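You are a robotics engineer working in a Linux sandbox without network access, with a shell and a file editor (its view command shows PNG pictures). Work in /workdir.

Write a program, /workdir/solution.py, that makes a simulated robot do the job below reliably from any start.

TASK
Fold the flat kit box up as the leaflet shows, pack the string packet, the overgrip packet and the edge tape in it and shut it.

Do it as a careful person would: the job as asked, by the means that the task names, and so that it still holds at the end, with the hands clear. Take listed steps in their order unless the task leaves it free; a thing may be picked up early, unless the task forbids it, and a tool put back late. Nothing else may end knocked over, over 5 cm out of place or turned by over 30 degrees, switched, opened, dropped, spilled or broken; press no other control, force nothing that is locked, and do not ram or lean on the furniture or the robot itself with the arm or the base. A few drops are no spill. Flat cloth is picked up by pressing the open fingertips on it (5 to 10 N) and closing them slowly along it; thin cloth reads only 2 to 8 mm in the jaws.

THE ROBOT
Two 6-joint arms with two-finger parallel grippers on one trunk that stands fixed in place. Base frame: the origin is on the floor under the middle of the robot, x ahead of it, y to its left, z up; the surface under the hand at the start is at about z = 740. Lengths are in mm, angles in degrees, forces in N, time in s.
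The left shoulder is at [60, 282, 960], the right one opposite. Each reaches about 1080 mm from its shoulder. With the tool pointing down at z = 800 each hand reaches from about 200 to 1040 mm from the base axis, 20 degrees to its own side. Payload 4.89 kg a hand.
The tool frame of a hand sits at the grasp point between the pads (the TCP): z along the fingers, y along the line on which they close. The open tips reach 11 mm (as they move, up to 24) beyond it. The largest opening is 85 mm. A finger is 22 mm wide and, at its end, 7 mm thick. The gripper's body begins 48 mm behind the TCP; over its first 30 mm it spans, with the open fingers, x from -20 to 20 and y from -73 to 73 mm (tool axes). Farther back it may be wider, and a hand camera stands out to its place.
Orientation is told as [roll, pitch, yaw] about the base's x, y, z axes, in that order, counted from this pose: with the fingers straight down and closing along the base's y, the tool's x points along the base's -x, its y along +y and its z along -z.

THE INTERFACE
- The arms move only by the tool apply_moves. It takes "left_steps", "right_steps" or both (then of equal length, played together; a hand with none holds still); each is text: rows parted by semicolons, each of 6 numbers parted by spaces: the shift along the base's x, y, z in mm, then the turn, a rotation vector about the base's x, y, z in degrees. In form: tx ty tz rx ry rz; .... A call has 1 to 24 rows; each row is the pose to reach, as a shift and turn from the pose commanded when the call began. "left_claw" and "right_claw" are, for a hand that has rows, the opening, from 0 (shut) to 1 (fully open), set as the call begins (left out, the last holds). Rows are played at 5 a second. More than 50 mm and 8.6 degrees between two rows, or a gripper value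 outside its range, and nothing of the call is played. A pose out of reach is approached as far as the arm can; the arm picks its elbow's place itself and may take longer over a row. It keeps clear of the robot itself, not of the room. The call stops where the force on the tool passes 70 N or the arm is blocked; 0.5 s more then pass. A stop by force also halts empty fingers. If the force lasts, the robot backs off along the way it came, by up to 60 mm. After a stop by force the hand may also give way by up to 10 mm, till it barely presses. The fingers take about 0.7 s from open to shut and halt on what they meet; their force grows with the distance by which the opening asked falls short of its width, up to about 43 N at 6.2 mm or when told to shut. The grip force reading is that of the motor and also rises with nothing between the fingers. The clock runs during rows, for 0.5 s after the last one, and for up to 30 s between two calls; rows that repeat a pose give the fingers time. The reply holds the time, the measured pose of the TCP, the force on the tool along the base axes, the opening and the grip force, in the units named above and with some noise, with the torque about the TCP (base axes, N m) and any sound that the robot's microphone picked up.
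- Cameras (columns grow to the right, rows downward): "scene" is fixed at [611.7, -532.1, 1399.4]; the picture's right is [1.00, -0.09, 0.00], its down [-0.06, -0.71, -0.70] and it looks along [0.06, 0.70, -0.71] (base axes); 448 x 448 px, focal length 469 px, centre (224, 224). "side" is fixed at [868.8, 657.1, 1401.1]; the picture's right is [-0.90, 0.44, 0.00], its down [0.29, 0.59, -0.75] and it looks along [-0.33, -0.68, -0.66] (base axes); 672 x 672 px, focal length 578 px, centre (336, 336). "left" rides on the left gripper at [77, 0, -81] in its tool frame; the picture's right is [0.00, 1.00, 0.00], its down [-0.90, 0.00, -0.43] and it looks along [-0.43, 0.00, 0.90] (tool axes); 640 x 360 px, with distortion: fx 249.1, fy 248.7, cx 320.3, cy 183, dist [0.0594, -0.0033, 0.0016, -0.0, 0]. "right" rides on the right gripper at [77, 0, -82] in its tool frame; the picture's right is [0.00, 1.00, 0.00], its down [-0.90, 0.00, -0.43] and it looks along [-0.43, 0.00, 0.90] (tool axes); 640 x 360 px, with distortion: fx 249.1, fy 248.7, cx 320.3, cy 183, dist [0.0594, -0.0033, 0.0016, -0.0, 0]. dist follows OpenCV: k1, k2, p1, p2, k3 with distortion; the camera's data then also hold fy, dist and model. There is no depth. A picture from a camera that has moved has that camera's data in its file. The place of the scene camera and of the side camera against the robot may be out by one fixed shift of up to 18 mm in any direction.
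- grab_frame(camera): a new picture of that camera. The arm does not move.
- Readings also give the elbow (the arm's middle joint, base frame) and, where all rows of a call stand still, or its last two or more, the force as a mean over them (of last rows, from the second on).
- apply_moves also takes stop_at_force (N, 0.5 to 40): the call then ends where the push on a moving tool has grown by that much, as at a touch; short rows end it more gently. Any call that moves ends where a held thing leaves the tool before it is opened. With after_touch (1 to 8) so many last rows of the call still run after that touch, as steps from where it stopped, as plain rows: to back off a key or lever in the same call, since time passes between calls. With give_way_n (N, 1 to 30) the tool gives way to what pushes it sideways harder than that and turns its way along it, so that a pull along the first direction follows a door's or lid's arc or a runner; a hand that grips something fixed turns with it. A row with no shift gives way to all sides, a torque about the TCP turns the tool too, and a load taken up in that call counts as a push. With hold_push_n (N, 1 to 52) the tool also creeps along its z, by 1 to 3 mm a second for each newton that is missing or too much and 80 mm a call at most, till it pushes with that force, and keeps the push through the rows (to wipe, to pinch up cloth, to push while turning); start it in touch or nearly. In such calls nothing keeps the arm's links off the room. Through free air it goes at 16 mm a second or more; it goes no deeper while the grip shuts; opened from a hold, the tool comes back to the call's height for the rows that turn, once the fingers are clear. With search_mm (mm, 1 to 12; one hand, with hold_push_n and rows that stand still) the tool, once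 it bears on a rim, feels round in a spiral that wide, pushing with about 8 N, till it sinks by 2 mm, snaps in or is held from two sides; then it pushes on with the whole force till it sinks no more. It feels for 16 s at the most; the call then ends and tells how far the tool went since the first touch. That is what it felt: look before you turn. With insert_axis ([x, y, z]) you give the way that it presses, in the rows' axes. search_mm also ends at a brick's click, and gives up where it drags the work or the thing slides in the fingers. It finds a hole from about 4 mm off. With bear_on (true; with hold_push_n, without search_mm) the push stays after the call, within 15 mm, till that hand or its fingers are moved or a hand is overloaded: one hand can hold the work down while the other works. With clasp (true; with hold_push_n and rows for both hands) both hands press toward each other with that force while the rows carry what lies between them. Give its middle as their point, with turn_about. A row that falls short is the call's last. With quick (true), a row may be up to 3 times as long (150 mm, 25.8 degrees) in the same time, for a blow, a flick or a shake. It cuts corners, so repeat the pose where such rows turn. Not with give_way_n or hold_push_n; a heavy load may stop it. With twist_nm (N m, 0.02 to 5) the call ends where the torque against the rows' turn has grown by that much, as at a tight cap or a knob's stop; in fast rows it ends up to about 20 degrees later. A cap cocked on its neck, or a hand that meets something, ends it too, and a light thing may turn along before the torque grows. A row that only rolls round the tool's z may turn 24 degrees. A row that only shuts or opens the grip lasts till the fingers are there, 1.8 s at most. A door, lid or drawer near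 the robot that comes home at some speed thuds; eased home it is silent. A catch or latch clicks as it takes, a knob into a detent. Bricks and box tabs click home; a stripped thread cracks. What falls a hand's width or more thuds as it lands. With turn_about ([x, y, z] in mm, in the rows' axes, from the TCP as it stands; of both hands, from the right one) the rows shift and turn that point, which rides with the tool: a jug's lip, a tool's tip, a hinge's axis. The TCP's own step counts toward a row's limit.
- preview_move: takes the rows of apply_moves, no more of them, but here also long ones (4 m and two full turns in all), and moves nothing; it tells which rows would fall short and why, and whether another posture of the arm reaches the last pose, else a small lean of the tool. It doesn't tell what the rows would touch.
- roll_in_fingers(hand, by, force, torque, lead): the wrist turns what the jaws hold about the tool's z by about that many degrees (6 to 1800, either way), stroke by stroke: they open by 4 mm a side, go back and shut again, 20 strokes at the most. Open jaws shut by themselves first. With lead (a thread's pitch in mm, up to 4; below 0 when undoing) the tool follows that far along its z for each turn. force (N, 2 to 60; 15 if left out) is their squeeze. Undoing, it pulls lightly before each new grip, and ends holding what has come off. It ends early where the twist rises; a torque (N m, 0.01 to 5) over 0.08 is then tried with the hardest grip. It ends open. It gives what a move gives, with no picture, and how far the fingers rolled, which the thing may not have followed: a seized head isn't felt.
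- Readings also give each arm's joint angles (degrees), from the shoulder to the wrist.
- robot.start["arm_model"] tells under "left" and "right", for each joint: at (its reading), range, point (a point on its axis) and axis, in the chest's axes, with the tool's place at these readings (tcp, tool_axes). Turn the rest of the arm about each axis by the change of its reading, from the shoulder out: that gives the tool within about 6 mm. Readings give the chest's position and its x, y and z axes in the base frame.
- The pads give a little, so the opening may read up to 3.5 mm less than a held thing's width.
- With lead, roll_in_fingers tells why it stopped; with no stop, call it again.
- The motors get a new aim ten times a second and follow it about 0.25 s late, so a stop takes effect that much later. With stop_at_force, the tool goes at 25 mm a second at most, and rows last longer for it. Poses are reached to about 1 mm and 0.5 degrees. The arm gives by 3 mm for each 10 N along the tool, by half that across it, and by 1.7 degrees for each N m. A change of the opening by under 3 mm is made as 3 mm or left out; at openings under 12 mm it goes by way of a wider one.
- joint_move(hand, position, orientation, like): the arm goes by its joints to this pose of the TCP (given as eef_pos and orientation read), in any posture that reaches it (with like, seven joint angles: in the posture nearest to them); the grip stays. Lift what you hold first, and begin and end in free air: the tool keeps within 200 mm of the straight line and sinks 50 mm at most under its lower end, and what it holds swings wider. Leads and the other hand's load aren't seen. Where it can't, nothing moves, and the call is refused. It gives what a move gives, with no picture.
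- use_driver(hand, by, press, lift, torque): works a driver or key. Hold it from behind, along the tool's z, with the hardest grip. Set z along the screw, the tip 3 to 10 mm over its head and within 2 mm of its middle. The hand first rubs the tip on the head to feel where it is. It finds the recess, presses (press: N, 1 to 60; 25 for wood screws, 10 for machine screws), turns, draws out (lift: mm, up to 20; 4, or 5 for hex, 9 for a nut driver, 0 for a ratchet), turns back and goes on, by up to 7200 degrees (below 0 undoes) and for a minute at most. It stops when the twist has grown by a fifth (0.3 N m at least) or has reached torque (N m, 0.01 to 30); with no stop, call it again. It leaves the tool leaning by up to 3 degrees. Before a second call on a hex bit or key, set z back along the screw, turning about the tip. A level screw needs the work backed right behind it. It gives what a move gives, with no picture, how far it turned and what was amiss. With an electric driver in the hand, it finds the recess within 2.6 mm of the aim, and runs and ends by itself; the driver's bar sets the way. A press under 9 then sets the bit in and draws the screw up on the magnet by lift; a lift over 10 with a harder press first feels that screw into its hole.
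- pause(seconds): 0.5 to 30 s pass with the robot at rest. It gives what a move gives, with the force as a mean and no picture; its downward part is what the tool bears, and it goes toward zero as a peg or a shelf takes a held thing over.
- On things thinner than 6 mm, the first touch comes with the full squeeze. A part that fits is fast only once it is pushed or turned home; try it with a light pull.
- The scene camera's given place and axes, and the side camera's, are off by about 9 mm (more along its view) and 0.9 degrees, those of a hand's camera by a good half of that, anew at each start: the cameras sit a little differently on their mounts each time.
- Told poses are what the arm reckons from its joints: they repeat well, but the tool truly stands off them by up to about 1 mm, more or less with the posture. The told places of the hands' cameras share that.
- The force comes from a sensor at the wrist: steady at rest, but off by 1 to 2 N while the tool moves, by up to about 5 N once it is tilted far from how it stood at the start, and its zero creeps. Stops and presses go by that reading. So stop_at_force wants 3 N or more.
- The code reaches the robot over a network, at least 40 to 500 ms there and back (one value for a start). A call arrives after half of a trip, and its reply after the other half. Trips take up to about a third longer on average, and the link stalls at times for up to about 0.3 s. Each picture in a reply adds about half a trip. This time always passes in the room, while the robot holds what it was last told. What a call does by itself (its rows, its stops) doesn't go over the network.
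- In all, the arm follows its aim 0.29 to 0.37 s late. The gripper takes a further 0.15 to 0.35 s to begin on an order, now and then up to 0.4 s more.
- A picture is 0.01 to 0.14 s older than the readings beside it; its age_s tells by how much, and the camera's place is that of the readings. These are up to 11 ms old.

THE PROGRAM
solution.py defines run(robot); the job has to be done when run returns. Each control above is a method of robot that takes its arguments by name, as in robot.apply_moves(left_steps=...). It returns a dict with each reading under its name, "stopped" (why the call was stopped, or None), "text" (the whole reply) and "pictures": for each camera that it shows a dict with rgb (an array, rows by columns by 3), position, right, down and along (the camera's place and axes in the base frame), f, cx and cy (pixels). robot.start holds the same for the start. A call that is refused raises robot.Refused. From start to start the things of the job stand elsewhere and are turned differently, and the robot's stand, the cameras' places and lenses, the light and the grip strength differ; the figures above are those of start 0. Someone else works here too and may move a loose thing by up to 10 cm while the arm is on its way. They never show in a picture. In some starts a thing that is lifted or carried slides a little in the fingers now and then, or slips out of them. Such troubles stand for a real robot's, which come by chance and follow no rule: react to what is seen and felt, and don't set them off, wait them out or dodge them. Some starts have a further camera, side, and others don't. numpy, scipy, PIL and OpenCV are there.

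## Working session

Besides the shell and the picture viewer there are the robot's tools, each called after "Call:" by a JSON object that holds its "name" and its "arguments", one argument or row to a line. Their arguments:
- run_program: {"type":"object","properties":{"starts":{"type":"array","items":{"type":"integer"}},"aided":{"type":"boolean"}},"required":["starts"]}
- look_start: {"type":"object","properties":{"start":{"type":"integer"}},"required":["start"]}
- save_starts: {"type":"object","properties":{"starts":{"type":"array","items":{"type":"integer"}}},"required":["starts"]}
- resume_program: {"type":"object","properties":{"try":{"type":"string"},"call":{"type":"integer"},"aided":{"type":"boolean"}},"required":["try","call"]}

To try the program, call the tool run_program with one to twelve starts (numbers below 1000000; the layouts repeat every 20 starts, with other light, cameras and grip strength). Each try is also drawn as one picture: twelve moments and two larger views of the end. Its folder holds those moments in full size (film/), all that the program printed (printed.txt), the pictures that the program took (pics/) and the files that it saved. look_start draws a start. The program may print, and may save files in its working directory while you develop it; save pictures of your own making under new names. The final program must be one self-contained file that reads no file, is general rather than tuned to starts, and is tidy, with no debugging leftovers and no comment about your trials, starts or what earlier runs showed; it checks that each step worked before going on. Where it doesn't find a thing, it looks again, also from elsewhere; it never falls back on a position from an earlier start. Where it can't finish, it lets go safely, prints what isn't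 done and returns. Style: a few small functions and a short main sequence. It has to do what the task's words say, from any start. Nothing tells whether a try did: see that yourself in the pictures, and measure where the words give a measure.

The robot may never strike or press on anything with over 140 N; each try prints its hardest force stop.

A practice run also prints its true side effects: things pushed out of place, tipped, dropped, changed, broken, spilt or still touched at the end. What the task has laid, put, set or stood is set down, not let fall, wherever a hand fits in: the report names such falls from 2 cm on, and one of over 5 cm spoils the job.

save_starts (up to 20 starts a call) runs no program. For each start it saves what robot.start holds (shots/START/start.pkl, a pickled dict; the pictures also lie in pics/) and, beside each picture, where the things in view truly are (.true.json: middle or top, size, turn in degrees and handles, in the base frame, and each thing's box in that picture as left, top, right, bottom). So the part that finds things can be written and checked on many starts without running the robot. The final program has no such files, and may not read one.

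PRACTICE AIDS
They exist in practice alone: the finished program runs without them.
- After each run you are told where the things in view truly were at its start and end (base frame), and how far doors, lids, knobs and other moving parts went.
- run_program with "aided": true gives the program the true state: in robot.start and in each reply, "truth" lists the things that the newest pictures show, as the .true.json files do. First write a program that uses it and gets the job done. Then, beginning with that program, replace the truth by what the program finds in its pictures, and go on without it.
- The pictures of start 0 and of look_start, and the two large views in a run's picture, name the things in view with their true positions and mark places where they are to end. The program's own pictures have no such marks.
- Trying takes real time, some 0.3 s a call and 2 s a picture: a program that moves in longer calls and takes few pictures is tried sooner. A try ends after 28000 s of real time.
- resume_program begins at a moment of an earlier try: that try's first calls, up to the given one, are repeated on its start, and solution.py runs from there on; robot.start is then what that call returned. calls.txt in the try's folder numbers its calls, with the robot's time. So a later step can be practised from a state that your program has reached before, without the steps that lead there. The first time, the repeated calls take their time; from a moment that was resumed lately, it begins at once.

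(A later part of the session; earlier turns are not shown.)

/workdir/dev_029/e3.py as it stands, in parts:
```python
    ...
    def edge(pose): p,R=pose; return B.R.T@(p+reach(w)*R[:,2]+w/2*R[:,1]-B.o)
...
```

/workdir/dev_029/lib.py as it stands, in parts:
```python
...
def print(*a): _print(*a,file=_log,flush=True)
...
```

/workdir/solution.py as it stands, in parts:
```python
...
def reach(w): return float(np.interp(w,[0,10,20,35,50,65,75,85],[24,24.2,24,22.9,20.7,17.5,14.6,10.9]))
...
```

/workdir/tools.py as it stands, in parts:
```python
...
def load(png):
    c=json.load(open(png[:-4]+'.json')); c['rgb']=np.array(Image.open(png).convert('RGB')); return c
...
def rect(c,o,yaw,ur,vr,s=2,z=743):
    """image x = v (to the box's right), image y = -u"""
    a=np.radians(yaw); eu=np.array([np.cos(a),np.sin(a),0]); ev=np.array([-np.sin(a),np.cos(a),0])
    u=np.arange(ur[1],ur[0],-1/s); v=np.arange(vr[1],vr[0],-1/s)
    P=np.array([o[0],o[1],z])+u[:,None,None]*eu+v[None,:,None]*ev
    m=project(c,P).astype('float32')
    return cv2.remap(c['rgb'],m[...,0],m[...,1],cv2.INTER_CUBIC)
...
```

View /workdir/pics/t.png

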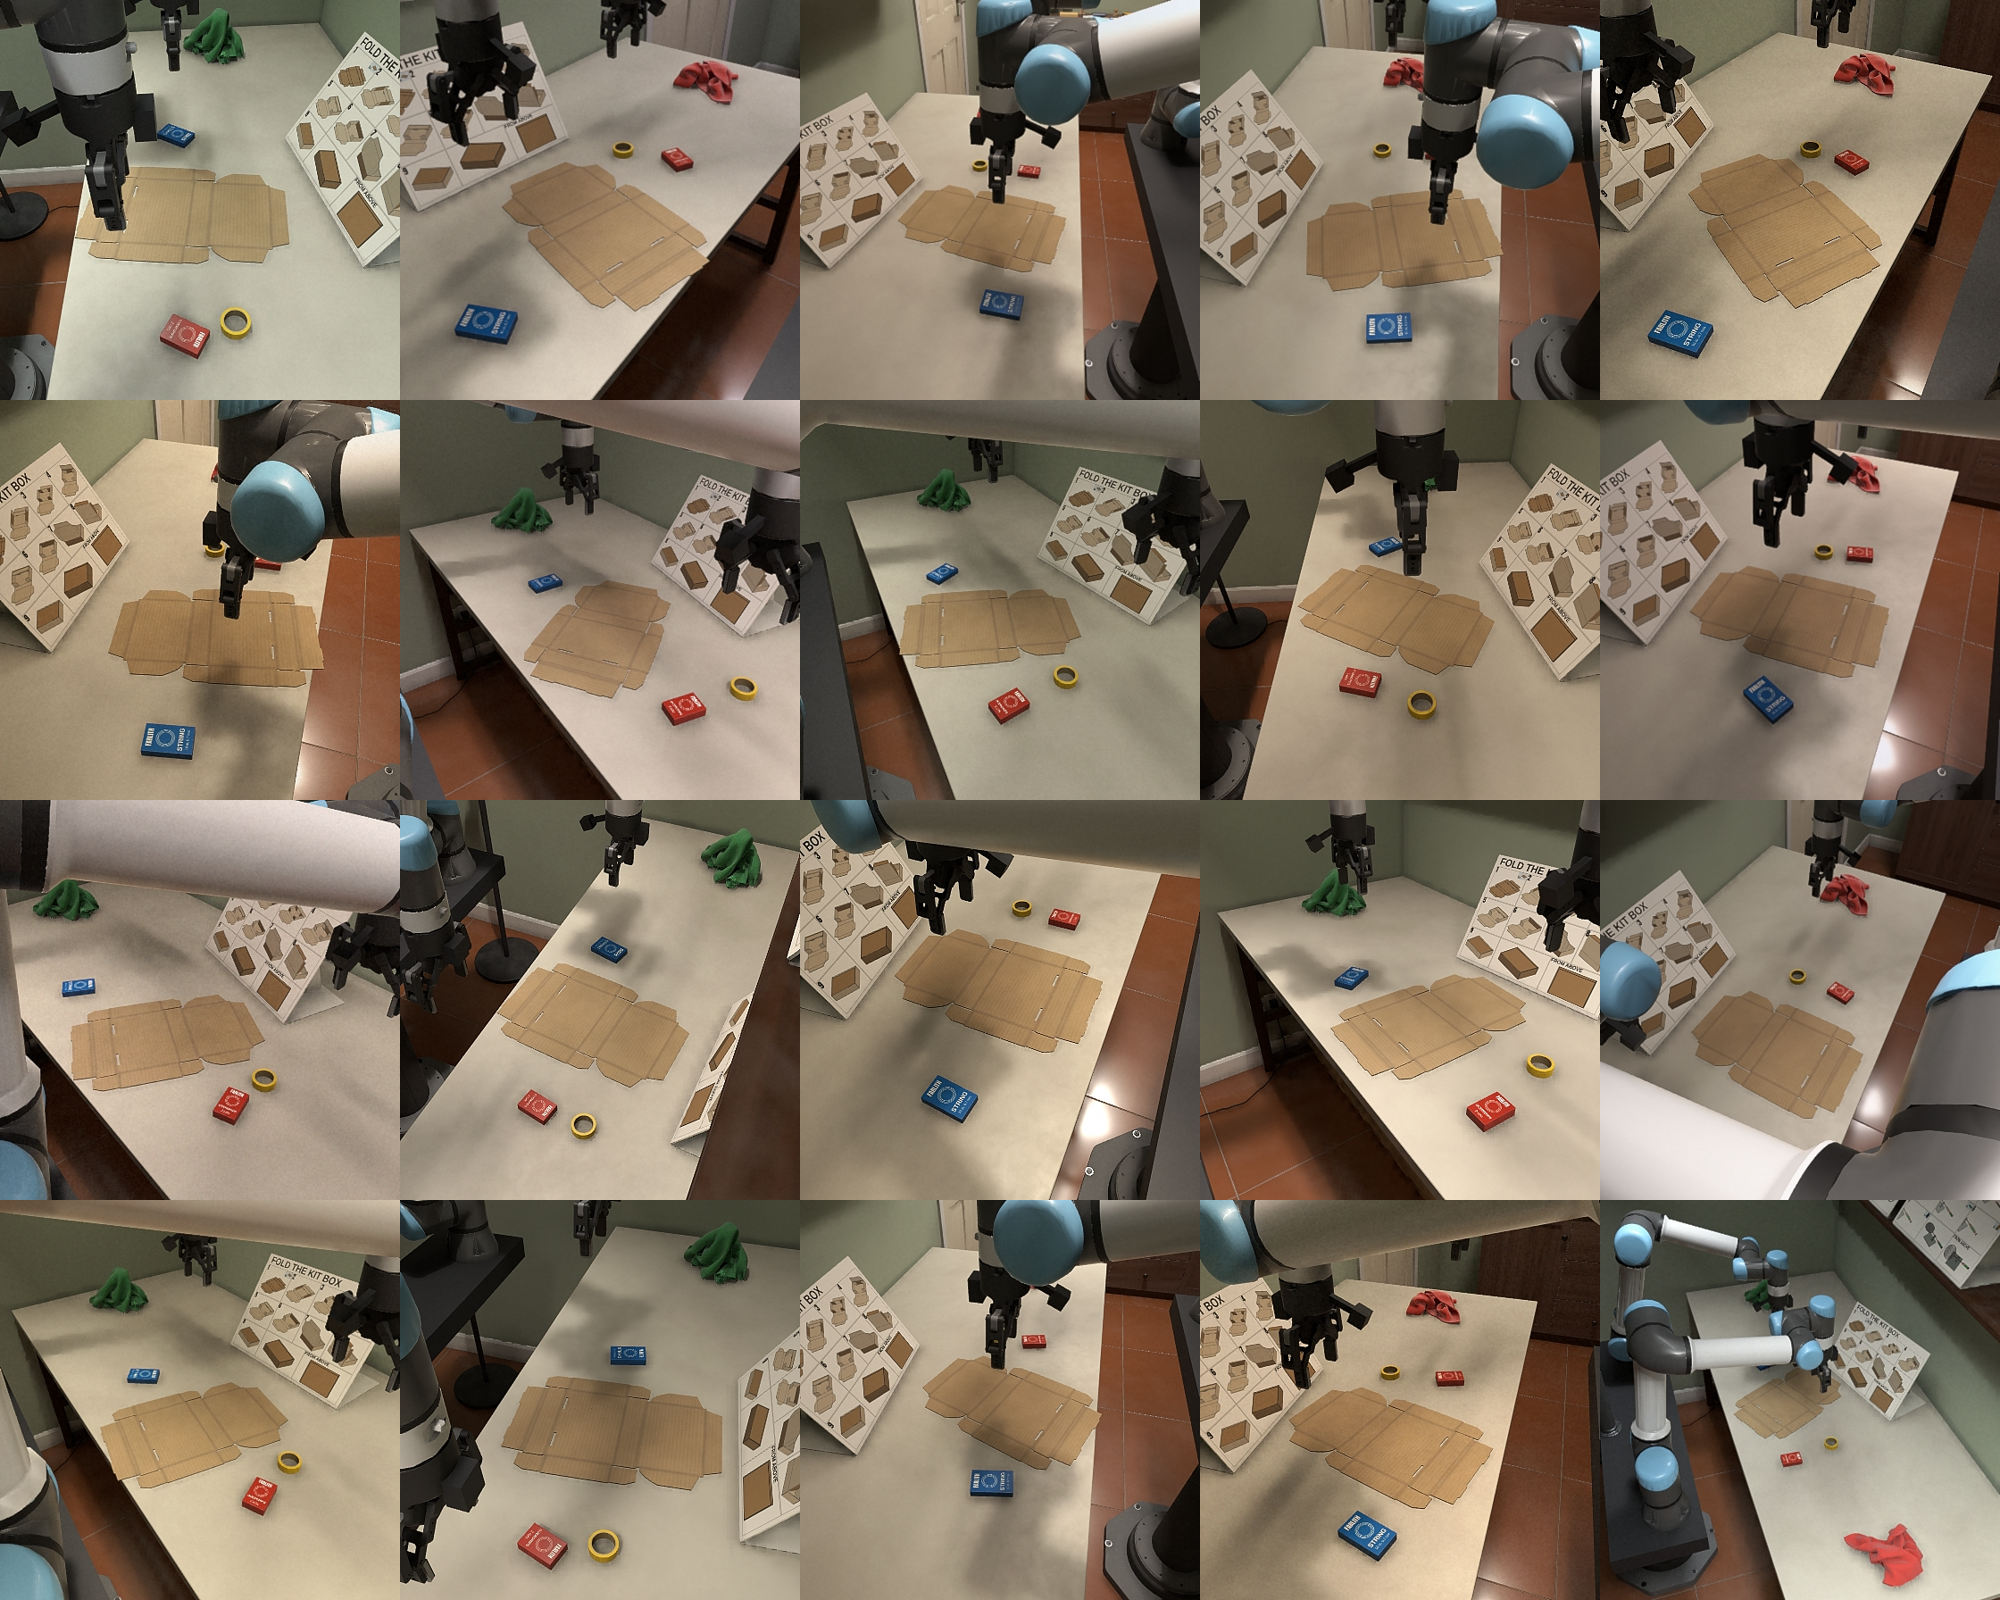

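```bash
cd /workdir
python3 - <<'E'
import json,pickle,numpy as np,glob
from tools import *
ims=[]
for i in range(20):
    T={}
    for f in glob.glob('shots/%d/pics/*.true.json'%i):
        for t in json.load(open(f))['things']: T[t['name']]=t
    b=T['flat kit box']; st=pickle.load(open('shots/%d/start.pkl'%i,'rb'))
    o=np.array(b['centre'][:2]); yaw=b['yaw']+90
    print(i,b['centre'],yaw,b['size'],b['foot_top_z'],[ (np.array(T[k]['centre'][:2])-o).astype(int).tolist()+[T[k]['yaw']] +T[k]['size'] if k in T else None for k in('string packet','overgrip packet','edge tape')],np.round(st['left_eef_pos']),np.round(st['right_eef_pos']),st['chest position'] if i<3 else '')
    c=load('shots/%d/pics/000_side.png'%i)
    ims.append(rect(c,o,yaw,(-220,400),(-330,330),s=0.55))
Image.fromarray(np.vstack([np.hstack(ims[i:i+5]) for i in range(0,20,5)])).save('pics/t.png')
E
```

```text
0 [560.0, 107.0, 741.0] -9.0 [193.0, 138.0, 3.0] [740.0, 743.0] [[49, 257, -127.0, 52.0, 85.0, 17.0], [40, -302, -121.0, 46.0, 70.0, 19.0], [126, -286, -91.0, 51.0, 51.0, 18.0]] [ 614.  286. 1005.] [ 535. -168. 1056.] [-0.0, 0.1, 960.0]
1 [503.0, 5.0, 741.0] -14.0 [193.0, 138.0, 3.0] [740.0, 743.0] [[39, 294, -65.0, 52.0, 85.0, 17.0], [34, -298, -117.0, 46.0, 70.0, 19.0], [161, -257, -79.0, 51.0, 51.0, 18.0]] [ 594.  191. 1040.] [ 709. -310.  979.] [0.2, 0.2, 959.9]
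2 [549.0, 42.0, 741.0] -11.0 [193.0, 138.0, 3.0] [740.0, 743.0] [[-44, 256, -93.0, 52.0, 85.0, 17.0], [-49, -272, -94.0, 46.0, 70.0, 19.0], [118, -283, -110.0, 51.0, 51.0, 18.0]] [ 514.  222. 1005.] [ 508. -237. 1019.] [0.1, 0.1, 960.0]
3 [561.0, 51.0, 741.0] 20.0 [193.0, 138.0, 3.0] [740.0, 743.0] [[32, 255, -76.0, 52.0, 85.0, 17.0], [5, -295, -94.0, 46.0, 70.0, 19.0], [166, -281, -94.0, 51.0, 51.0, 18.0]] [ 523.  201. 1008.] [ 710. -361. 1031.] 
4 [487.0, 47.0, 741.0] -29.0 [193.0, 138.0, 3.0] [740.0, 743.0] [[34, 288, -81.0, 52.0, 85.0, 17.0], [-9, -267, -111.0, 46.0, 70.0, 19.0], [100, -269, -75.0, 51.0, 51.0, 18.0]] [ 619.  223. 1042.] [ 528. -190. 1051.] 
5 [592.0, 7.0, 741.0] 14.0 [193.0, 138.0, 3.0] [740.0, 743.0] [[58, 291, -78.0, 52.0, 85.0, 17.0], [-5, -261, -86.0, 46.0, 70.0, 19.0], [140, -270, -96.0, 51.0, 51.0, 18.0]] [574. 164. 990.] [ 619. -276.  995.] 
6 [579.0, -44.0, 741.0] 34.0 [193.0, 138.0, 3.0] [740.0, 743.0] [[24, 294, -91.0, 52.0, 85.0, 17.0], [8, -269, -103.0, 46.0, 70.0, 19.0], [145, -301, -86.0, 51.0, 51.0, 18.0]] [685. 192. 980.] [ 590. -401. 1040.] 
7 [460.0, 48.0, 741.0] -19.0 [193.0, 138.0, 3.0] [740.0, 743.0] [[14, 236, -63.0, 52.0, 85.0, 17.0], [-18, -272, -82.0, 46.0, 70.0, 19.0], [124, -259, -101.0, 51.0, 51.0, 18.0]] [ 584.  197. 1064.] [ 646. -314. 1061.] 
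8 [584.0, 48.0, 741.0] -32.0 [193.0, 138.0, 3.0] [740.0, 743.0] [[35, 254, -58.0, 52.0, 85.0, 17.0], [-26, -239, -107.0, 46.0, 70.0, 19.0], [85, -297, -119.0, 51.0, 51.0, 18.0]] [ 630.  345. 1058.] [ 647. -223. 1062.] 
9 [551.0, -51.0, 741.0] 4.0 [193.0, 138.0, 3.0] [740.0, 743.0] [[-4, 236, -112.0, 52.0, 85.0, 17.0], [-29, -271, -74.0, 46.0, 70.0, 19.0], [65, -240, -107.0, 51.0, 51.0, 18.0]] [ 553.   87. 1069.] [ 580. -460. 1032.] 
10 [470.0, -58.0, 741.0] -26.0 [193.0, 138.0, 3.0] [740.0, 743.0] [[-17, 281, -118.0, 52.0, 85.0, 17.0], [19, -282, -69.0, 46.0, 70.0, 19.0], [117, -277, -75.0, 51.0, 51.0, 18.0]] [ 665.  189. 1010.] [ 613. -488. 1039.] 
11 [608.0, 103.0, 741.0] -5.0 [193.0, 138.0, 3.0] [740.0, 743.0] [[-2, 236, -103.0, 52.0, 85.0, 17.0], [49, -275, -101.0, 46.0, 70.0, 19.0], [156, -277, -95.0, 51.0, 51.0, 18.0]] [ 646.  300. 1036.] [ 525. -197. 1078.] 
12 [488.0, -50.0, 741.0] 0.0 [193.0, 138.0, 3.0] [740.0, 743.0] [[12, 298, -95.0, 52.0, 85.0, 17.0], [-15, -259, -89.0, 46.0, 70.0, 19.0], [101, -259, -107.0, 51.0, 51.0, 18.0]] [ 555.   78. 1019.] [ 560. -364. 1023.] 
13 [635.0, 53.0, 741.0] 0.0 [193.0, 138.0, 3.0] [740.0, 743.0] [[-23, 251, -60.0, 52.0, 85.0, 17.0], [-39, -284, -91.0, 46.0, 70.0, 19.0], [122, -252, -88.0, 51.0, 51.0, 18.0]] [ 622.  286. 1000.] [ 643. -297. 1061.] 
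14 [485.0, -4.0, 741.0] -2.0 [193.0, 138.0, 3.0] [740.0, 743.0] [[2, 274, -93.0, 52.0, 85.0, 17.0], [-29, -247, -102.0, 46.0, 70.0, 19.0], [113, -247, -107.0, 51.0, 51.0, 18.0]] [ 676.  284. 1022.] [ 602. -405.  981.] 
15 [451.0, -58.0, 741.0] -11.0 [193.0, 138.0, 3.0] [740.0, 743.0] [[46, 247, -129.0, 52.0, 85.0, 17.0], [43, -263, -65.0, 46.0, 70.0, 19.0], [154, -232, -86.0, 51.0, 51.0, 18.0]] [688. 188. 997.] [ 587. -403. 1062.] 
16 [593.0, -102.0, 741.0] 6.0 [193.0, 138.0, 3.0] [740.0, 743.0] [[22, 240, -74.0, 52.0, 85.0, 17.0], [15, -292, -107.0, 46.0, 70.0, 19.0], [112, -262, -103.0, 51.0, 51.0, 18.0]] [ 558.   53. 1071.] [ 586. -546. 1026.] 
17 [555.0, 56.0, 741.0] -19.0 [193.0, 138.0, 3.0] [740.0, 743.0] [[29, 225, -78.0, 52.0, 85.0, 17.0], [32, -288, -74.0, 46.0, 70.0, 19.0], [141, -297, -115.0, 51.0, 51.0, 18.0]] [ 583.  184. 1018.] [ 600. -341. 1023.] 
18 [536.0, -53.0, 741.0] -14.0 [193.0, 138.0, 3.0] [740.0, 743.0] [[-15, 244, -105.0, 52.0, 85.0, 17.0], [-25, -281, -67.0, 46.0, 70.0, 19.0], [134, -258, -88.0, 51.0, 51.0, 18.0]] [641.  83. 988.] [ 525. -413. 1058.] 
19 [549.0, -3.0, 741.0] 27.0 [193.0, 138.0, 3.0] [740.0, 743.0] [[17, 270, -75.0, 52.0, 85.0, 17.0], [-41, -286, -94.0, 46.0, 70.0, 19.0], [120, -255, -61.0, 51.0, 51.0, 18.0]] [ 592.  152. 1010.] [ 603. -271. 1074.] 
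```

View /workdir/pics/t.png

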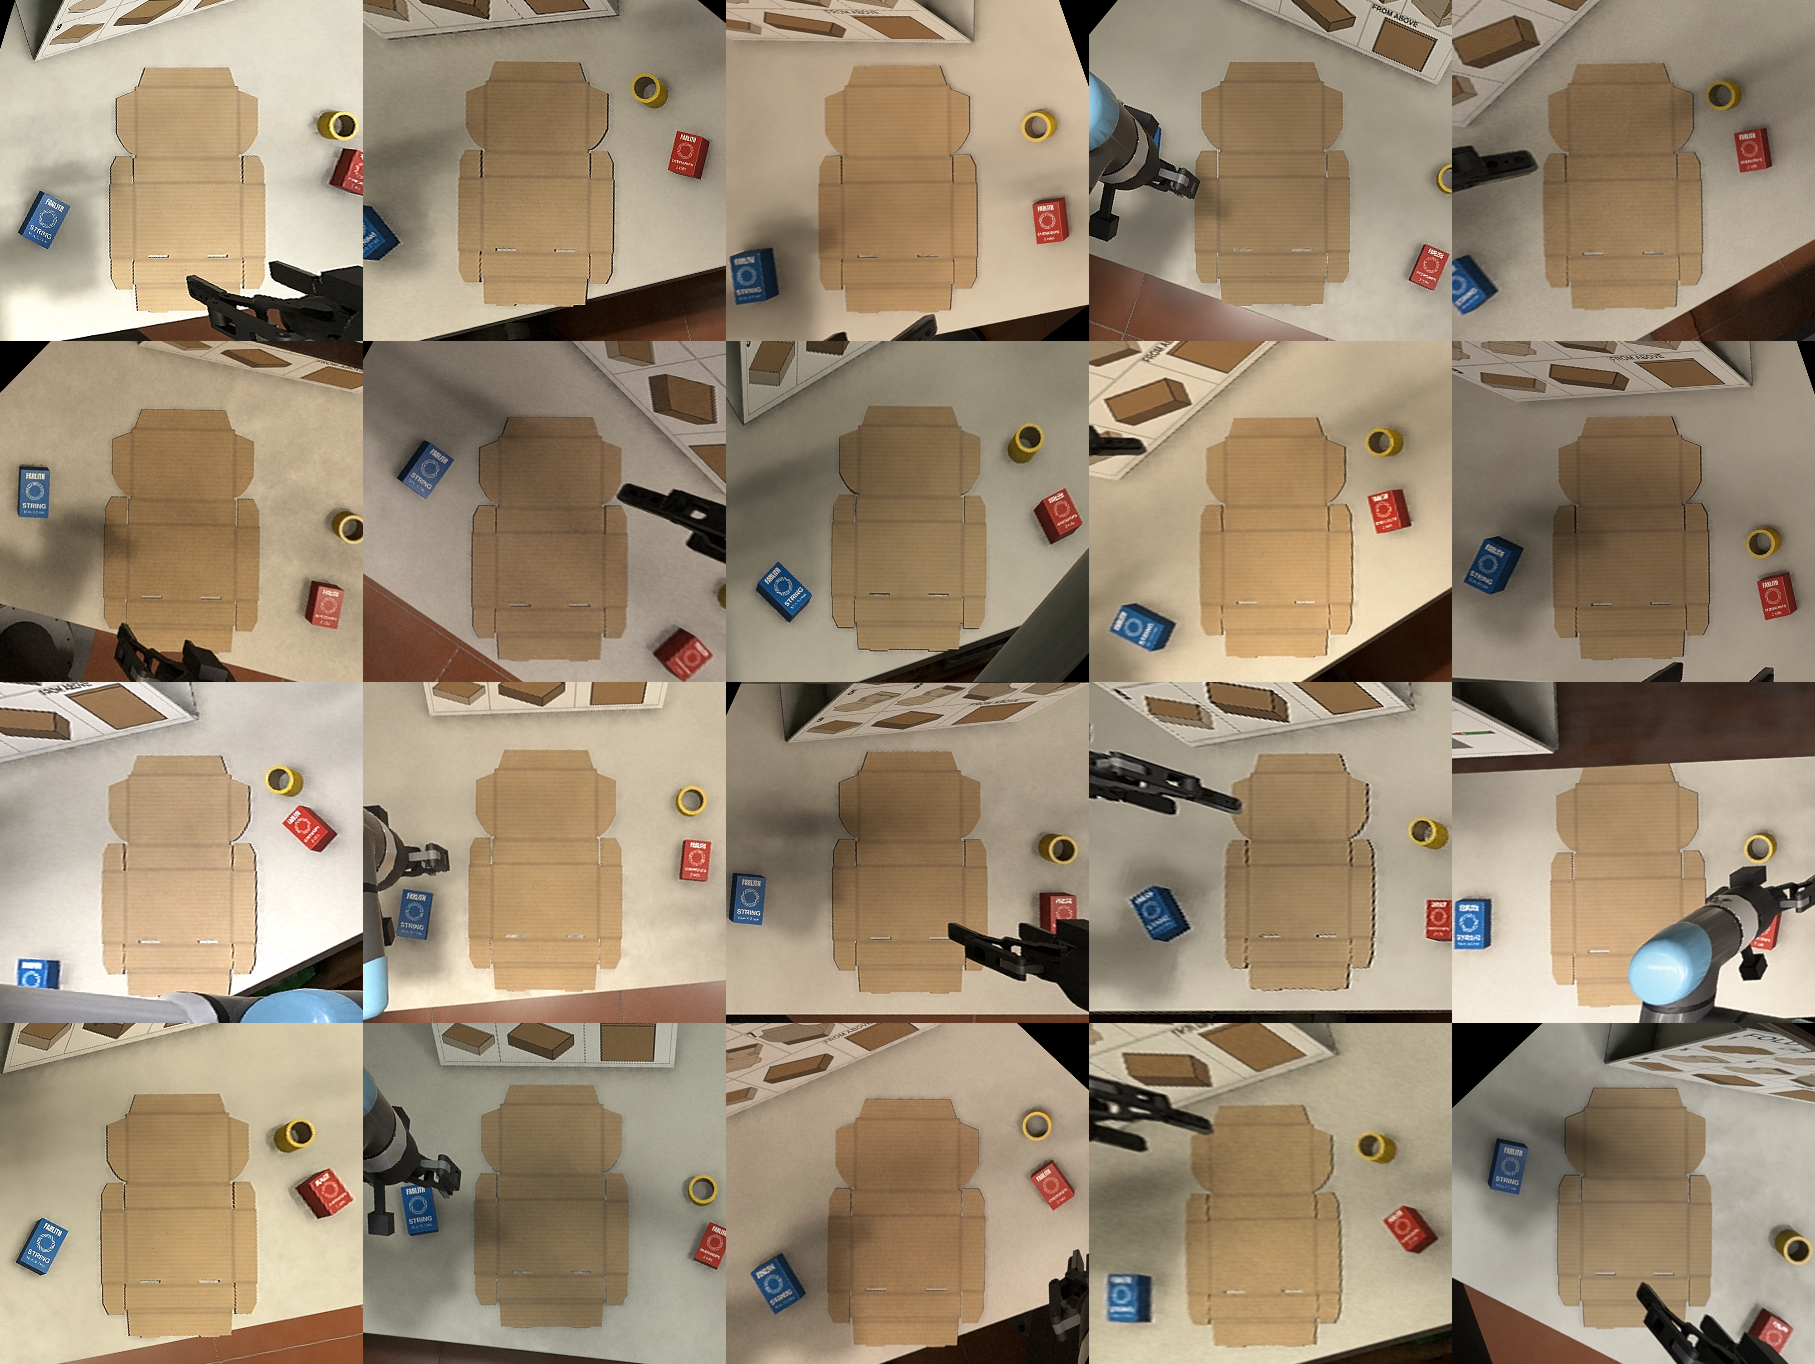

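```bash
mkdir -p /workdir/src && cd /workdir && cat > src/a_motion.py <<'E'
"""Fold the flat kit box, pack the two packets and the edge tape in it and shut it.

Places on the box are given in its own frame, in mm: u runs from the front wall to the
lid, v to the left, z up from the table, and the origin is the middle of the floor.
"""
from collections import namedtuple

import cv2
import numpy as np
from scipy.ndimage import map_coordinates
from scipy.optimize import least_squares
from scipy.spatial.transform import Rotation

TABLE = 740.0
X, Y, Z = np.eye(3)
DOWN = np.diag([-1.0, 1.0, -1.0])
HANDS = ("left", "right")
SIGN = {"left": 1, "right": -1}
OTHER = {"left": "right", "right": "left"}
BEAR = dict(bear_on=True, insert_axis=[0, 0, -1])


class Failed(Exception):
    """A step did not go as it should."""


# ---------------------------------------------------------------- geometry

def vec(*values):
    return np.array(values, float)


def turn(axis, degrees):
    return Rotation.from_rotvec(axis * degrees, degrees=True).as_matrix()


def lean(towards, degrees, spin=0):
    """Hand attitude: spun about the vertical, then its body tipped towards a direction."""
    return turn(np.cross(Z, towards), degrees) @ turn(Z, spin)


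def ray(level, degrees):
    """The level direction raised by an angle."""
    return np.cos(np.radians(degrees)) * level + np.sin(np.radians(degrees)) * Z


def tip_reach(jaws):
    """How far the fingertips stand beyond the TCP at this opening."""
    return np.interp(jaws, [20, 35, 50, 65, 75, 85], [24, 22.9, 20.7, 17.5, 14.6, 10.9])


def offset(start, end):
    """Shift and rotation vector (degrees) from one pose to another."""
    return end[0] - start[0], Rotation.from_matrix(end[1] @ start[1].T).as_rotvec(degrees=True)


class Frame:
    """A place and heading on the table."""

    def __init__(self, x, y, yaw):
        self.place = vec(x, y, yaw)

    @property
    def origin(self):
        return vec(*self.place[:2], TABLE)

    @property
    def axes(self):
        return turn(Z, self.place[2])

    def local(self, point):
        return self.axes.T @ (point - self.origin)

    def pose(self, point, attitude=np.eye(3), jaws=0, pad=None, inset=0):
        """TCP pose that brings the fingertips' middle to a point.

        With `pad`, a direction, it is the lower edge of the pad on that side instead;
        with `inset` it is the spot that far up from the tips.
        """
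        tool = self.axes @ attitude @ DOWN
        tcp = self.origin + self.axes @ point - (tip_reach(jaws) - inset) * tool[:, 2]
        if pad is not None:
            tcp -= np.sign(tool[:, 1] @ self.axes @ pad) * jaws / 2 * tool[:, 1]
        return tcp, tool


# ---------------------------------------------------------------- arms

class Arms:
    """Moves the hands through absolute poses and keeps the newest readings."""

    def __init__(self, robot):
        self.robot = robot
        self.reading = robot.start
        self.clicks = 0
        self.aim = {}
        self.sync(*HANDS)

    def pose(self, hand):
        angles = self.reading[hand + "_orientation"]
        tool = Rotation.from_euler("xyz", angles, degrees=True).as_matrix() @ DOWN
        return np.array(self.reading[hand + "_eef_pos"], float), tool

    def force(self, hand):
        return np.array(self.reading[hand + "_ft_force"], float)

    def jaws(self, hand):
        return self.reading[hand + "_width"]

    def sync(self, *hands):
        """Count further moves from where the hands really are."""
        for hand in hands:
            self.aim[hand] = self.pose(hand)

    def rows(self, paths, step):
        """Cut the paths, played together, into rows that the robot accepts."""
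        rows = {hand: [self.aim[hand]] for hand in paths}
        for goals in zip(*paths.values()):
            legs = {hand: offset(rows[hand][-1], goal) for hand, goal in zip(paths, goals)}
            count = max(max(np.linalg.norm(shift) / step, np.linalg.norm(twist) / 8)
                        for shift, twist in legs.values())
            count = max(1, int(np.ceil(count - 1e-6)))
            for hand, (shift, twist) in legs.items():
                point, tool = rows[hand][-1]
                rows[hand] += [(point + shift * t, turn(twist, t) @ tool)
                               for t in np.arange(1, count + 1) / count]
        return {hand: poses[1:] for hand, poses in rows.items()}

    def move(self, paths, step=40, rest=1, jaws=None, carrying=False, **options):
        """Play a path for each hand given. True if a touch that was asked for ended it."""
        rows = self.rows({hand: path + path[-1:] * rest for hand, path in paths.items()}, step)
        if jaws is not None:
            options.update({hand + "_claw": float(np.clip(jaws / 85, 0, 1)) for hand in paths})
        for first in range(0, len(rows[next(iter(rows))]), 24):
            part = {hand: poses[first:first + 24] for hand, poses in rows.items()}
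            steps = {hand + "_steps": ";".join(
                " ".join("%.2f" % value for value in np.concatenate(offset(self.aim[hand], pose)))
                for pose in poses) for hand, poses in part.items()}
            self.reading = self.robot.apply_moves(**steps, **options)
            self.clicks += self.reading["text"].partition("heard")[2].count("click")
            stopped = self.reading["stopped"]
            if not stopped:
                self.aim.update({hand: poses[-1] for hand, poses in part.items()})
                continue
            self.sync(*HANDS)
            if "left the tool" in stopped:
                if carrying:
                    raise Failed("it slipped out of the fingers")
                return self.move({hand: path[-1:] for hand, path in paths.items()}, step, rest, **options)
            if "stop_at_force" not in options:
                raise Failed(stopped)
            return True
        return False

    def go(self, hand, *poses, **options):
        return self.move({hand: list(poses)}, **options)

    def shift(self, hand, by, **options):
        point, tool = self.aim[hand]
        return self.go(hand, (point + by, tool), **options)

    def travel(self, poses, jaws=None):
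        """Bring the hands to poses in free air and make sure that they got there."""
        self.move({hand: [pose] for hand, pose in poses.items()}, jaws=jaws, rest=2)
        self.sync(*poses)
        for hand, pose in poses.items():
            if np.linalg.norm(self.aim[hand][0] - pose[0]) > 8:
                raise Failed("the %s hand fell short of its place" % hand)

    def touch_down(self, hand, depth, **options):
        """Lower the hand gently till it touches; False if it felt nothing."""
        return self.shift(hand, -depth * Z, step=2, rest=0, stop_at_force=3, **options)

    def lift(self, hand, height=75):
        """Ease the hand off what it bears on and take it straight up."""
        self.shift(hand, 20 * Z, step=7)
        self.sync(hand)
        self.shift(hand, (height - 20) * Z, rest=0)


E
cat > src/c_steps.py <<'E'
# ---------------------------------------------------------------- folding

class Crease(namedtuple("Crease", "point out length")):
    """A point of a fold line, the way in which its panel lies when flat, the panel's length."""

    def at(self, degrees, radius, inward=0):
        return self.point + radius * ray(self.out, degrees) + inward * ray(self.out, degrees + 90)


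class Pad:
    """The outer pad of an open hand, facing a crease."""

    def __init__(self, job, hand, crease, spin, jaws, tilt):
        self.arms, self.box, self.hand = job.arms, job.box, hand
        self.crease, self.spin, self.jaws, self.tilt = crease, spin, jaws, tilt

    def pose(self, point, upright=0):
        attitude = lean(self.crease.out, self.tilt - upright, self.spin)
        return self.box.pose(point, attitude, self.jaws, self.crease.out)

    def go(self, *points, **options):
        self.arms.go(self.hand, *map(self.pose, points), **options)

    def hover(self, point):
        self.arms.travel({self.hand: self.pose(point)}, self.jaws)

    def force(self):
        return self.box.axes.T @ self.arms.force(self.hand)


def hold(job, hand, point, attitude, jaws, force):
    """Pin the box to the table with the fingertips, so that the other hand can work on it."""
    arms, box = job.arms, job.box
    arms.travel({hand: box.pose(vec(*point[:2], point[2] + 65), attitude, jaws)}, jaws)
    job.confirm_box(OTHER[hand])
    arms.go(hand, box.pose(point + 8 * Z, attitude, jaws), step=20)
    if not arms.touch_down(hand, 18):
        raise Failed("nothing to bear on")
    arms.shift(hand, 0 * Z, rest=5, hold_push_n=force, **BEAR)
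    arms.shift(hand, 0.17 * arms.force(hand) * [1, 1, 0], rest=3, hold_push_n=force, **BEAR)
    arms.sync(hand)


def hold_flat(job, hand, u, v, tilt=20, jaws=50, force=40):
    """Hold on a panel that lies on the table, leaning to the hand's own side."""
    side = SIGN[hand]
    hold(job, hand, vec(u, side * v, 3), lean(side * Y, tilt, -side * 90), jaws, force)


def meet_edge(pad, push):
    """Set the pad on the table beside a flat panel and push on its cut edge.

    Returns the radius and depth at which the pad is then aimed and the force's zero.
    """
    crease = pad.crease
    pad.go(crease.at(0, crease.length + 5, 4), step=20, rest=2)
    pad.arms.sync(pad.hand)
    zero, depth, radius = pad.force(), -2.5, crease.length - push / 4
    for _ in range(4):
        pad.go(crease.at(0, crease.length + 5, depth), step=3, rest=2)
        bearing = (pad.force() - zero)[2]
        if bearing > 3:
            break
        depth -= max(0.5, (4.5 - bearing) / 3)
    for _ in range(5):
        pad.go(crease.at(0, radius, depth), step=2.5, rest=2)
        missing = push - (pad.force() - zero) @ crease.out
        if missing < 2:
            return radius, depth, zero
        radius -= min(3, missing / 3)
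    raise Failed("the panel's edge was not felt")


def prise(pad, push, stages, follow=0.0):
    """Raise a flat panel by the pad's friction on its edge, far enough to leave it ajar."""
    crease, start = pad.crease, 0
    radius, depth, zero = meet_edge(pad, push)
    for end in stages:
        arc = [pad.pose(crease.at(t, radius, depth), follow * t) for t in np.linspace(start, end, 6)[1:]]
        pad.arms.go(pad.hand, *arc, rest=2)
        felt = (pad.force() - zero) @ ray(crease.out, end)
        if felt < 3:
            raise Failed("the pad slid off the panel's edge")
        radius += np.clip(0.3 * (felt - push), -1.5, 1.5)
        start = end
    free = crease.length + 7
    pad.arms.go(pad.hand, pad.pose(crease.at(end, free - 2, depth), follow * end),
                pad.pose(crease.at(end - 23, free)), step=5)
    pad.arms.sync(pad.hand)


def swing(pad, to, aside=0 * Y):
    """Get under a panel that stands ajar and bend it past upright, against its springback."""
    crease, length = pad.crease, pad.crease.length

    def behind(t):
        if t < 90:
            return crease.at(t, length - np.interp(t, [45, 80], [2.5, 0]), -1.5) - 8 * Z + aside
        return crease.at(t, length - np.interp(t, [90, 180], [8, 6]), -1.5) + aside

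    angles = [np.degrees(np.arcsin(9 / length)), 25, 35, 45, 55, 65, 78, *np.linspace(90, to, 7)]
    pad.go(crease.at(0, length + 6, 10) + aside, crease.at(0, length + 6, -0.5) + aside, step=12, rest=0)
    pad.go(*map(behind, angles), step=7, rest=2)
    pad.go(*map(behind, np.linspace(to, 70, 7)[1:]), crease.at(70, length + 45) + aside, step=12, rest=0)


def fold_panel(job, name, pad, push, to, aside=0 * Y):
    pad.hover(pad.crease.at(0, pad.crease.length + 5, 70))
    if job.box.angles[name] < 14:
        prise(pad, push, (18, 45))
    swing(pad, to, aside)
    job.arms.lift(OTHER[pad.hand])


def fold_side(job, hand):
    side = SIGN[hand]
    hold_flat(job, OTHER[hand], 0, 42)
    crease = Crease(vec(0, side * 96.5, 1.5), side * Y, 43)
    fold_panel(job, hand + " side", Pad(job, hand, crease, 0, 50, 6), 14, 157)


def fold_wing(job, hand):
    side = SIGN[hand]
    hold_flat(job, OTHER[hand], 180, 42)
    crease = Crease(vec(188, side * 92, 1.5), side * Y, 34)
    fold_panel(job, hand + " wing", Pad(job, hand, crease, 0, 50, 6), 15, 184)


def fold_flap(job, hand):
    """The flap is bent less than the wings: its spring against the front wall keeps the lid shut."""
    side = SIGN[hand]
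    hold_flat(job, OTHER[hand], 160, 30, tilt=24, force=45)
    job.arms.go(hand, job.box.pose(vec(240, side * 70, 110), turn(Z, -side * 90)), rest=0)
    crease = Crease(vec(240.3, side * 12, 1.5), X, 34)
    fold_panel(job, "flap", Pad(job, hand, crease, -side * 90, 65, 4.5), 16, 148, side * 40 * Y)


def fold_ears(job, hand):
    """Sweep both ears of a side inward with the shut fingers, then set the side upright."""
    arms, box, side = job.arms, job.box, SIGN[hand]

    def finger(end, degrees, z=7, gap=0):
        cos, sin = np.cos(np.radians(degrees)), np.sin(np.radians(degrees))
        off = 11 * abs(sin) + 6 * abs(cos) + 1.5 + gap
        return box.pose(vec(end * (65.8 + 39 * cos + off * sin), side * (96.5 - 39 * sin + off * cos), z))

    hold_flat(job, OTHER[hand], 0, 25, tilt=22, jaws=40, force=25)
    for end in (-1, 1):
        arms.travel({hand: finger(end, -25, 70, gap=6)}, jaws=0)
        arms.go(hand, finger(end, -25, gap=6), step=15, rest=0)
        arms.go(hand, *[finger(end, t) for t in (*range(0, 151, 15), 160, 168)], step=6)
        arms.go(hand, *[finger(end, t) for t in (150, 125, 100, 80, 62)], finger(end, 62, 70), step=14, rest=0)
    path = [box.pose(vec(0, side * v, z), lean(side * Y, 15))
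            for v, z in ((130, 70), (130, 30), (103, 30), (125, 30), (130, 80))]
    arms.go(hand, *path[:2], step=25, rest=0)
    arms.go(hand, *path[2:], step=10, rest=0)
    arms.lift(OTHER[hand])


def raise_front(job, hand):
    """Curl the inner wall up from the table, then bring the front wall up from behind it."""
    arms, box, side = job.arms, job.box, SIGN[hand]
    pad = Pad(job, hand, Crease(vec(-114.5, 0, 1.5), -X, 44), -side * 90, 55, 6)
    arms.go(hand, box.pose(vec(-160, side * 60, 110), turn(Z, pad.spin)), rest=0)
    if box.angles["front wall"] + box.angles["inner wall"] < 25:
        pad.hover(pad.crease.at(0, 49, 70))
        prise(pad, 13, (15, 28, 90), follow=0.3)

    def finger(point):
        return box.pose(point, lean(-X, 22, pad.spin), inset=5)

    def arc(*steps):
        return [finger(vec(-69, side * 10, 1.5) + radius * ray(-X, t)) for t, radius in steps]

    arms.go(hand, finger(vec(-175, side * 10, 75)), rest=0)
    arms.go(hand, finger(vec(-175, side * 10, 40)), jaws=0, rest=2)
    arms.go(hand, finger(vec(-165, side * 10, 9)), finger(vec(-150, side * 10, 9)),
            *arc((13, 68), (25, 62), (45, 60), (70, 62), (93, 65)), step=7)
    arms.go(hand, *arc((75, 70), (55, 85), (48, 105)), step=12)


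def roll_front(job, hand):
    """Straddle the front wall and draw the inner wall over and down as the jaws narrow."""
    arms, box, side = job.arms, job.box, SIGN[hand]

    def on_inner_wall(wall, bend, jaws, radius, gap=0):
        heading = wall + bend
        attitude = lean(-X, np.interp(heading, [180, 225, 270], [25, 15, 0]))
        normal = ray(-X, heading - 90)
        point = (vec(-69, side * 52, 1.5) + 43 * ray(-X, wall) + 6.7 * ray(-X, wall + bend / 4)
                 + radius * ray(-X, heading) + (1.5 + gap) * normal)
        if normal @ attitude @ X < 0:
            point += 4 * normal - attitude @ vec(3, 0, 4)
        return box.pose(point, attitude @ turn(Z, -side * 90), jaws, X)

    arms.go(hand, on_inner_wall(45, 45, 48, 34, gap=15), jaws=48, step=20, rest=2)
    arms.sync(hand)
    arms.go(hand, *[on_inner_wall(wall, bend, 48, radius) for wall, bend, radius in
                    ((55, 50, 35), (70, 56, 36), (78, 66, 36), (79, 80, 35), (79, 95, 34))], step=5)
    for wall, bend, jaws in ((80, 110, 43), (82, 125, 38), (84, 140, 31), (86, 152, 25), (88, 163, 19), (90, 172, 14)):
        arms.go(hand, on_inner_wall(wall, bend, jaws, 31), jaws=jaws, step=3, rest=2)
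    arms.go(hand, box.pose(vec(-65, side * 52, 14), turn(Z, -side * 90)), jaws=11, step=3, rest=3)


def seat_tabs(job, hand):
    """While one hand's jaws guide the inner wall, the other presses its tabs into the slots."""
    arms, box, presser = job.arms, job.box, OTHER[hand]
    side, clicks = SIGN[presser], arms.clicks
    arms.lift(presser, 85)
    u = box.local(arms.pose(hand)[0])[0]
    poses = [box.pose(vec(u, side * 62, z), lean(side * Y, 14)) for z in (85, 54, 42, 36, 33, 30, 28)]
    arms.travel({presser: poses[0]}, jaws=0)
    for pose in poses[1:]:
        arms.go(presser, pose, step=5, rest=2)
        if arms.force(presser)[2] > (25 if arms.clicks > clicks + 1 else 45):
            break
    arms.lift(presser, 90)


def fold_front(job, hand):
    hold_flat(job, OTHER[hand], 48, 10, tilt=15, jaws=32, force=35)
    raise_front(job, hand)
    roll_front(job, hand)
    seat_tabs(job, hand)
    job.arms.shift(hand, 0 * Z, jaws=25, rest=3)
    job.arms.sync(hand)
    job.arms.shift(hand, 70 * Z, step=15, rest=0)


def draw_nearer(job, hand):
    """Slide the box onto the room that the front strip has left, to have the lid within reach."""
    arms, box, attitude = job.arms, job.box, turn(Z, -SIGN[hand] * 90)
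    arms.travel({hand: box.pose(vec(-65.5, 0, 90), attitude)}, jaws=35)
    job.confirm_box(OTHER[hand])
    arms.go(hand, box.pose(vec(-65.5, 0, 24), attitude), step=15, rest=0)
    arms.shift(hand, 0 * Z, jaws=6, rest=3)
    arms.shift(hand, box.axes @ vec(-45, 0, 0), step=8)
    arms.shift(hand, 0 * Z, jaws=35, rest=3)
    arms.sync(hand)
    arms.shift(hand, 70 * Z, step=20, rest=0)
    box.place[:2] -= 45 * box.axes[:2, 0]


def on_lid(wall, heading, radius, v, outward=0):
    """A point at the lid, for the back wall and the lid standing at these angles to the table."""
    return vec(69, v, 1.5) + 43.2 * ray(X, wall) + radius * ray(X, heading) + outward * ray(X, heading - 90)


def raise_back(job, hand):
    """Pinch the flap and carry the lid upright, which creases the back wall."""
    arms, box, side = job.arms, job.box, SIGN[hand]

    def pinch(t):
        tilt, bend = np.interp(t, [0, 20, 95], [0, 20, 35]), np.interp(t, [0, 20, 60, 95], [0, 8, 4, 0])
        point = on_lid(t - 0.75 * bend, t + 0.25 * bend, 128.1, side * 25) + 5.5 * ray(X, tilt + 90)
        return box.pose(point, lean(-X, tilt, -side * 90))

    hold_flat(job, OTHER[hand], -15, 35, tilt=24, jaws=40, force=25)
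    point, tool = pinch(0)
    arms.travel({hand: (point + 70 * Z, tool)}, jaws=45)
    arms.go(hand, pinch(0), step=20, rest=0)
    arms.go(hand, pinch(0), jaws=0, rest=3)
    if not 1.5 < arms.jaws(hand) < 6:
        raise Failed("the flap is not between the fingers")
    arms.go(hand, *map(pinch, (*range(8, 89, 8), 92)), step=12)
    arms.go(hand, *map(pinch, (75, 60, 50)), step=15, rest=0)
    point, tool = pinch(41)
    arms.go(hand, (point, box.axes @ lean(-X, 42, -side * 90) @ DOWN), pinch(41), step=12)
    arms.shift(hand, 0 * Z, jaws=65, rest=3)
    arms.sync(hand)
    arms.shift(hand, 70 * Z, rest=0)
    arms.lift(OTHER[hand])


def shut_lid(job, hand):
    """Push the lid over with one finger while the other one tucks the flap in behind the front wall."""
    arms, box, side, jaws = job.arms, job.box, SIGN[hand], 60
    pad = Pad(job, hand, Crease(vec(69, side * 40, 1.5), X, 171), -side * 90, jaws, 4.5)

    def astride(wall, slope, dip, back=None, tuck=0):
        if back is None:
            back = jaws * np.cos(np.radians(dip)) - 1.5 + tuck
        point = on_lid(wall, 180 - slope, 128.1 - back, side * 50, 1.5)
        return box.pose(point, lean(-X, dip - slope, pad.spin), jaws, X)

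    hold(job, OTHER[hand], vec(-75, -side * 60, 45), lean(-X, 12) @ lean(-side * Y, 10), 0, 30)
    pad.hover(pad.crease.at(50, 250))
    pad.go(pad.crease.at(32, 215), pad.crease.at(23, 187), step=20, rest=0)
    pad.go(*[pad.crease.at(t, 160) for t in (30, 40, 55, 70, 85)], step=15, rest=0)
    arms.go(hand, astride(90, 75, 62, 15), astride(90, 62, 38, 18), astride(90, 52, 19, 22),
            astride(89, 50, 18, 38), astride(87, 45, 22), astride(85, 35, 24, tuck=3), step=8)
    zero = arms.force(hand)
    for pose in (astride(84, 26, 25, tuck=4), astride(83, 19, 25, tuck=4), astride(83, 13, 22, tuck=4),
                 astride(85, 8, 13, tuck=1), astride(88, 3, 0, 52), astride(89, 0, -5, 46), astride(89, -3, -7, 44)):
        arms.go(hand, pose, step=8)
        if (arms.force(hand) - zero)[2] > 8:
            break
    arms.lift(hand)
    arms.lift(OTHER[hand])


E
cat > dev/hooks.py <<'E'

# ================= development hooks =================
import sys, json, pickle
_log=open('log.txt','w')
def log(*a): print(*a,file=_log,flush=True)
SH={'left side':'LS','right side':'RS','left front ear':'LFE','right front ear':'RFE','left back ear':'LBE','right back ear':'RBE','front wall':'FW','wall top':'WT','inner wall':'IW','back wall':'BW','lid':'LID','left lid wing':'LW','right lid wing':'RW','lid flap':'FL'}
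DEV=dict(truth={},prev={},job=None,rows=[],views=[])
class Spy:
    def __init__(s,robot): s.r=robot; s.Refused=robot.Refused; s.start=robot.start; s.note(robot.start)
    def __getattr__(s,k):
        def call(**kw):
            r=getattr(s.r,k)(**kw); s.note(r)
            if k=='grab_frame': DEV['views'].append((kw['camera'],r['pictures'][kw['camera']],{n:dict(t) for n,t in DEV['truth'].items()},where()))
            pre=r.get('text','').split('time_s')[0].strip()
            if k=='apply_moves' and pre and not (r['stopped'] and 'stop_at_force' in kw) and 'hold_push_n' not in kw: log('   NOTE',pre[:230].replace('\n',' '))
            if 'heard' in r.get('text',''): log('   HEARD',r['text'].split('heard')[1][:40].split('\n')[0])
            return r
        return call
    def note(s,r):
        DEV['fresh']=set()
        for t in r.get('truth') or []:
            n=t['name'].replace('flat kit box ',''); DEV['truth'][n]=dict(t,t=r.get('time_s',DEV.get('t',0))); DEV['fresh'].add(n)
        DEV['t']=r.get('time_s',DEV.get('t',0))
def where():
    f=sys._getframe(1); names=[]
    while f:
        n=f.f_code.co_name
        if n not in('go','shift','move','_move','travel','call','where','<lambda>','hover','attempt','run','_run') and f.f_globals is globals(): names.append(n)
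        f=f.f_back
    return '<'.join(names[:2])
def true_place():
    T=DEV['truth']; b=T['flat kit box']; yaw=b['yaw']+90
    ax=[np.degrees(np.arctan2(*T[k]['axis'][1::-1]))+d for k,d in(('back wall',90),('front wall',-90),('left side',0)) if k in T and abs(T[k]['t']-b['t'])<0.01]
    return vec(*b['centre'][:2],np.mean(ax+[yaw]))
_move0=Arms.move; _rows0=Arms.rows
def _rows(s,paths,step):
    rows=_rows0(s,paths,step); job=DEV['job']
    if job is not None and getattr(job,'box',None) is not None: DEV['rows'].append((where(),job.box.place.copy(),rows,dict(s.aim),{h:s.jaws(h) for h in HANDS}))
    return rows
def _move(s,paths,*a,**kw):
    try: return _move0(s,paths,*a,**kw)
    finally:
        job=DEV['job']; box=getattr(job,'box',None) or Frame(0,0,0); f=lambda v:'('+' '.join('%.1f'%x for x in v)+')'
        txt=' '.join('%s%s F%s w%.0f'%(h[0],f(box.local(s.pose(h)[0]+tip_reach(s.jaws(h))*s.pose(h)[1][:,2])),f(box.axes.T@s.force(h)),s.jaws(h)) for h in paths)
        T,P=DEV['truth'],DEV['prev']; ch=[]
        for k,v in SH.items():
            if k in DEV['fresh'] and abs(T[k]['now']-P.get(k,0))>1.4: P[k]=T[k]['now']; ch.append('%s=%.0f'%(v,P[k]))
        if 'flat kit box' in DEV['fresh']:
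            p=true_place()
            if np.abs(p-P.get('box',0)).max()>1.4: P['box']=p; ch.append('box'+f(p))
        log('%s t%.0f %s | %s'%(where(),s.reading['time_s'],txt,' '.join(ch)))
Arms.move=_move; Arms.rows=_rows
_init0=Job.__init__
def _init(s,*a): DEV['job']=s; _init0(s,*a)
Job.__init__=_init
_run=run
def run(robot):
    try: _run(Spy(robot))
    finally:
        pickle.dump(DEV['rows'],open('rows.pkl','wb'))
        pickle.dump([(c,{k:(cv2.imencode('.png',v)[1] if k=='rgb' else v) for k,v in p.items()},t,w) for c,p,t,w in DEV['views']],open('views.pkl','wb'))
E
cat > dev/truthjob.py <<'E'
class Box(Frame):
    def __init__(s,*a):
        Frame.__init__(s,*a); s.angles={k:0 for k in('left side','right side','left wing','right wing','flap','front wall','inner wall')}
class Job:
    def __init__(s,robot): s.robot=robot; s.arms=Arms(robot); s.box=None
    def snap(s,*hands):
        for h in hands: s.robot.grab_frame(camera=h)
    def survey(s):
        s.arms.travel({h:s.box.pose(vec(50,SIGN[h]*110,190),lean(SIGN[h]*Y,15,-SIGN[h]*90),85) for h in HANDS},85)
        s.snap(*HANDS); s.box.place=true_place()
        log('SURVEY',s.box.place,' '.join('%s=%.0f'%(v,DEV['truth'][k]['now']) for k,v in SH.items() if k in DEV['truth']))
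    def confirm_box(s,hand): s.snap(hand)
def run(robot):
    job=Job(robot); arms=job.arms; T=Frame(0,0,0)
    arms.travel({h:T.pose(vec(480,SIGN[h]*130,290),jaws=85) for h in HANDS},85); job.snap(*HANDS)
    job.box=box=Box(*true_place())
    arms.travel({h:box.pose(vec(0,SIGN[h]*115,190),lean(-X,-10,SIGN[h]*20),85) for h in HANDS},85); job.snap(*HANDS)
    job.survey()
    lead='left' if box.place[2]>0 else 'right'
    for f,h in [(fold_side,'left'),(fold_side,'right'),(fold_ears,'left'),(fold_ears,'right'),(fold_front,lead),(draw_nearer,lead),(fold_wing,'left'),(fold_wing,'right'),(fold_flap,lead),(raise_back,lead),(shut_lid,lead)]:
        log('=====',f.__name__,h)
        if f is shut_lid:
            arms.travel({k:T.pose(vec(box.place[0]+70,box.place[1]+SIGN[k]*270,220),jaws=85) for k in HANDS},85); job.snap(*HANDS); job.survey()
        try: f(job,h)
        except Failed as e:
            log('FAILED',e); robot.grab_frame(camera='side'); return
        job.survey()
E
cat > mk2 <<'E'
#!/bin/bash
cd /workdir; cat "$@" > solution.py; python3 -c "import ast;ast.parse(open('solution.py').read())"
E
chmod +x mk2; ./mk2 src/a_motion.py src/c_steps.py dev/truthjob.py dev/hooks.py
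```

```text
(no output)
```

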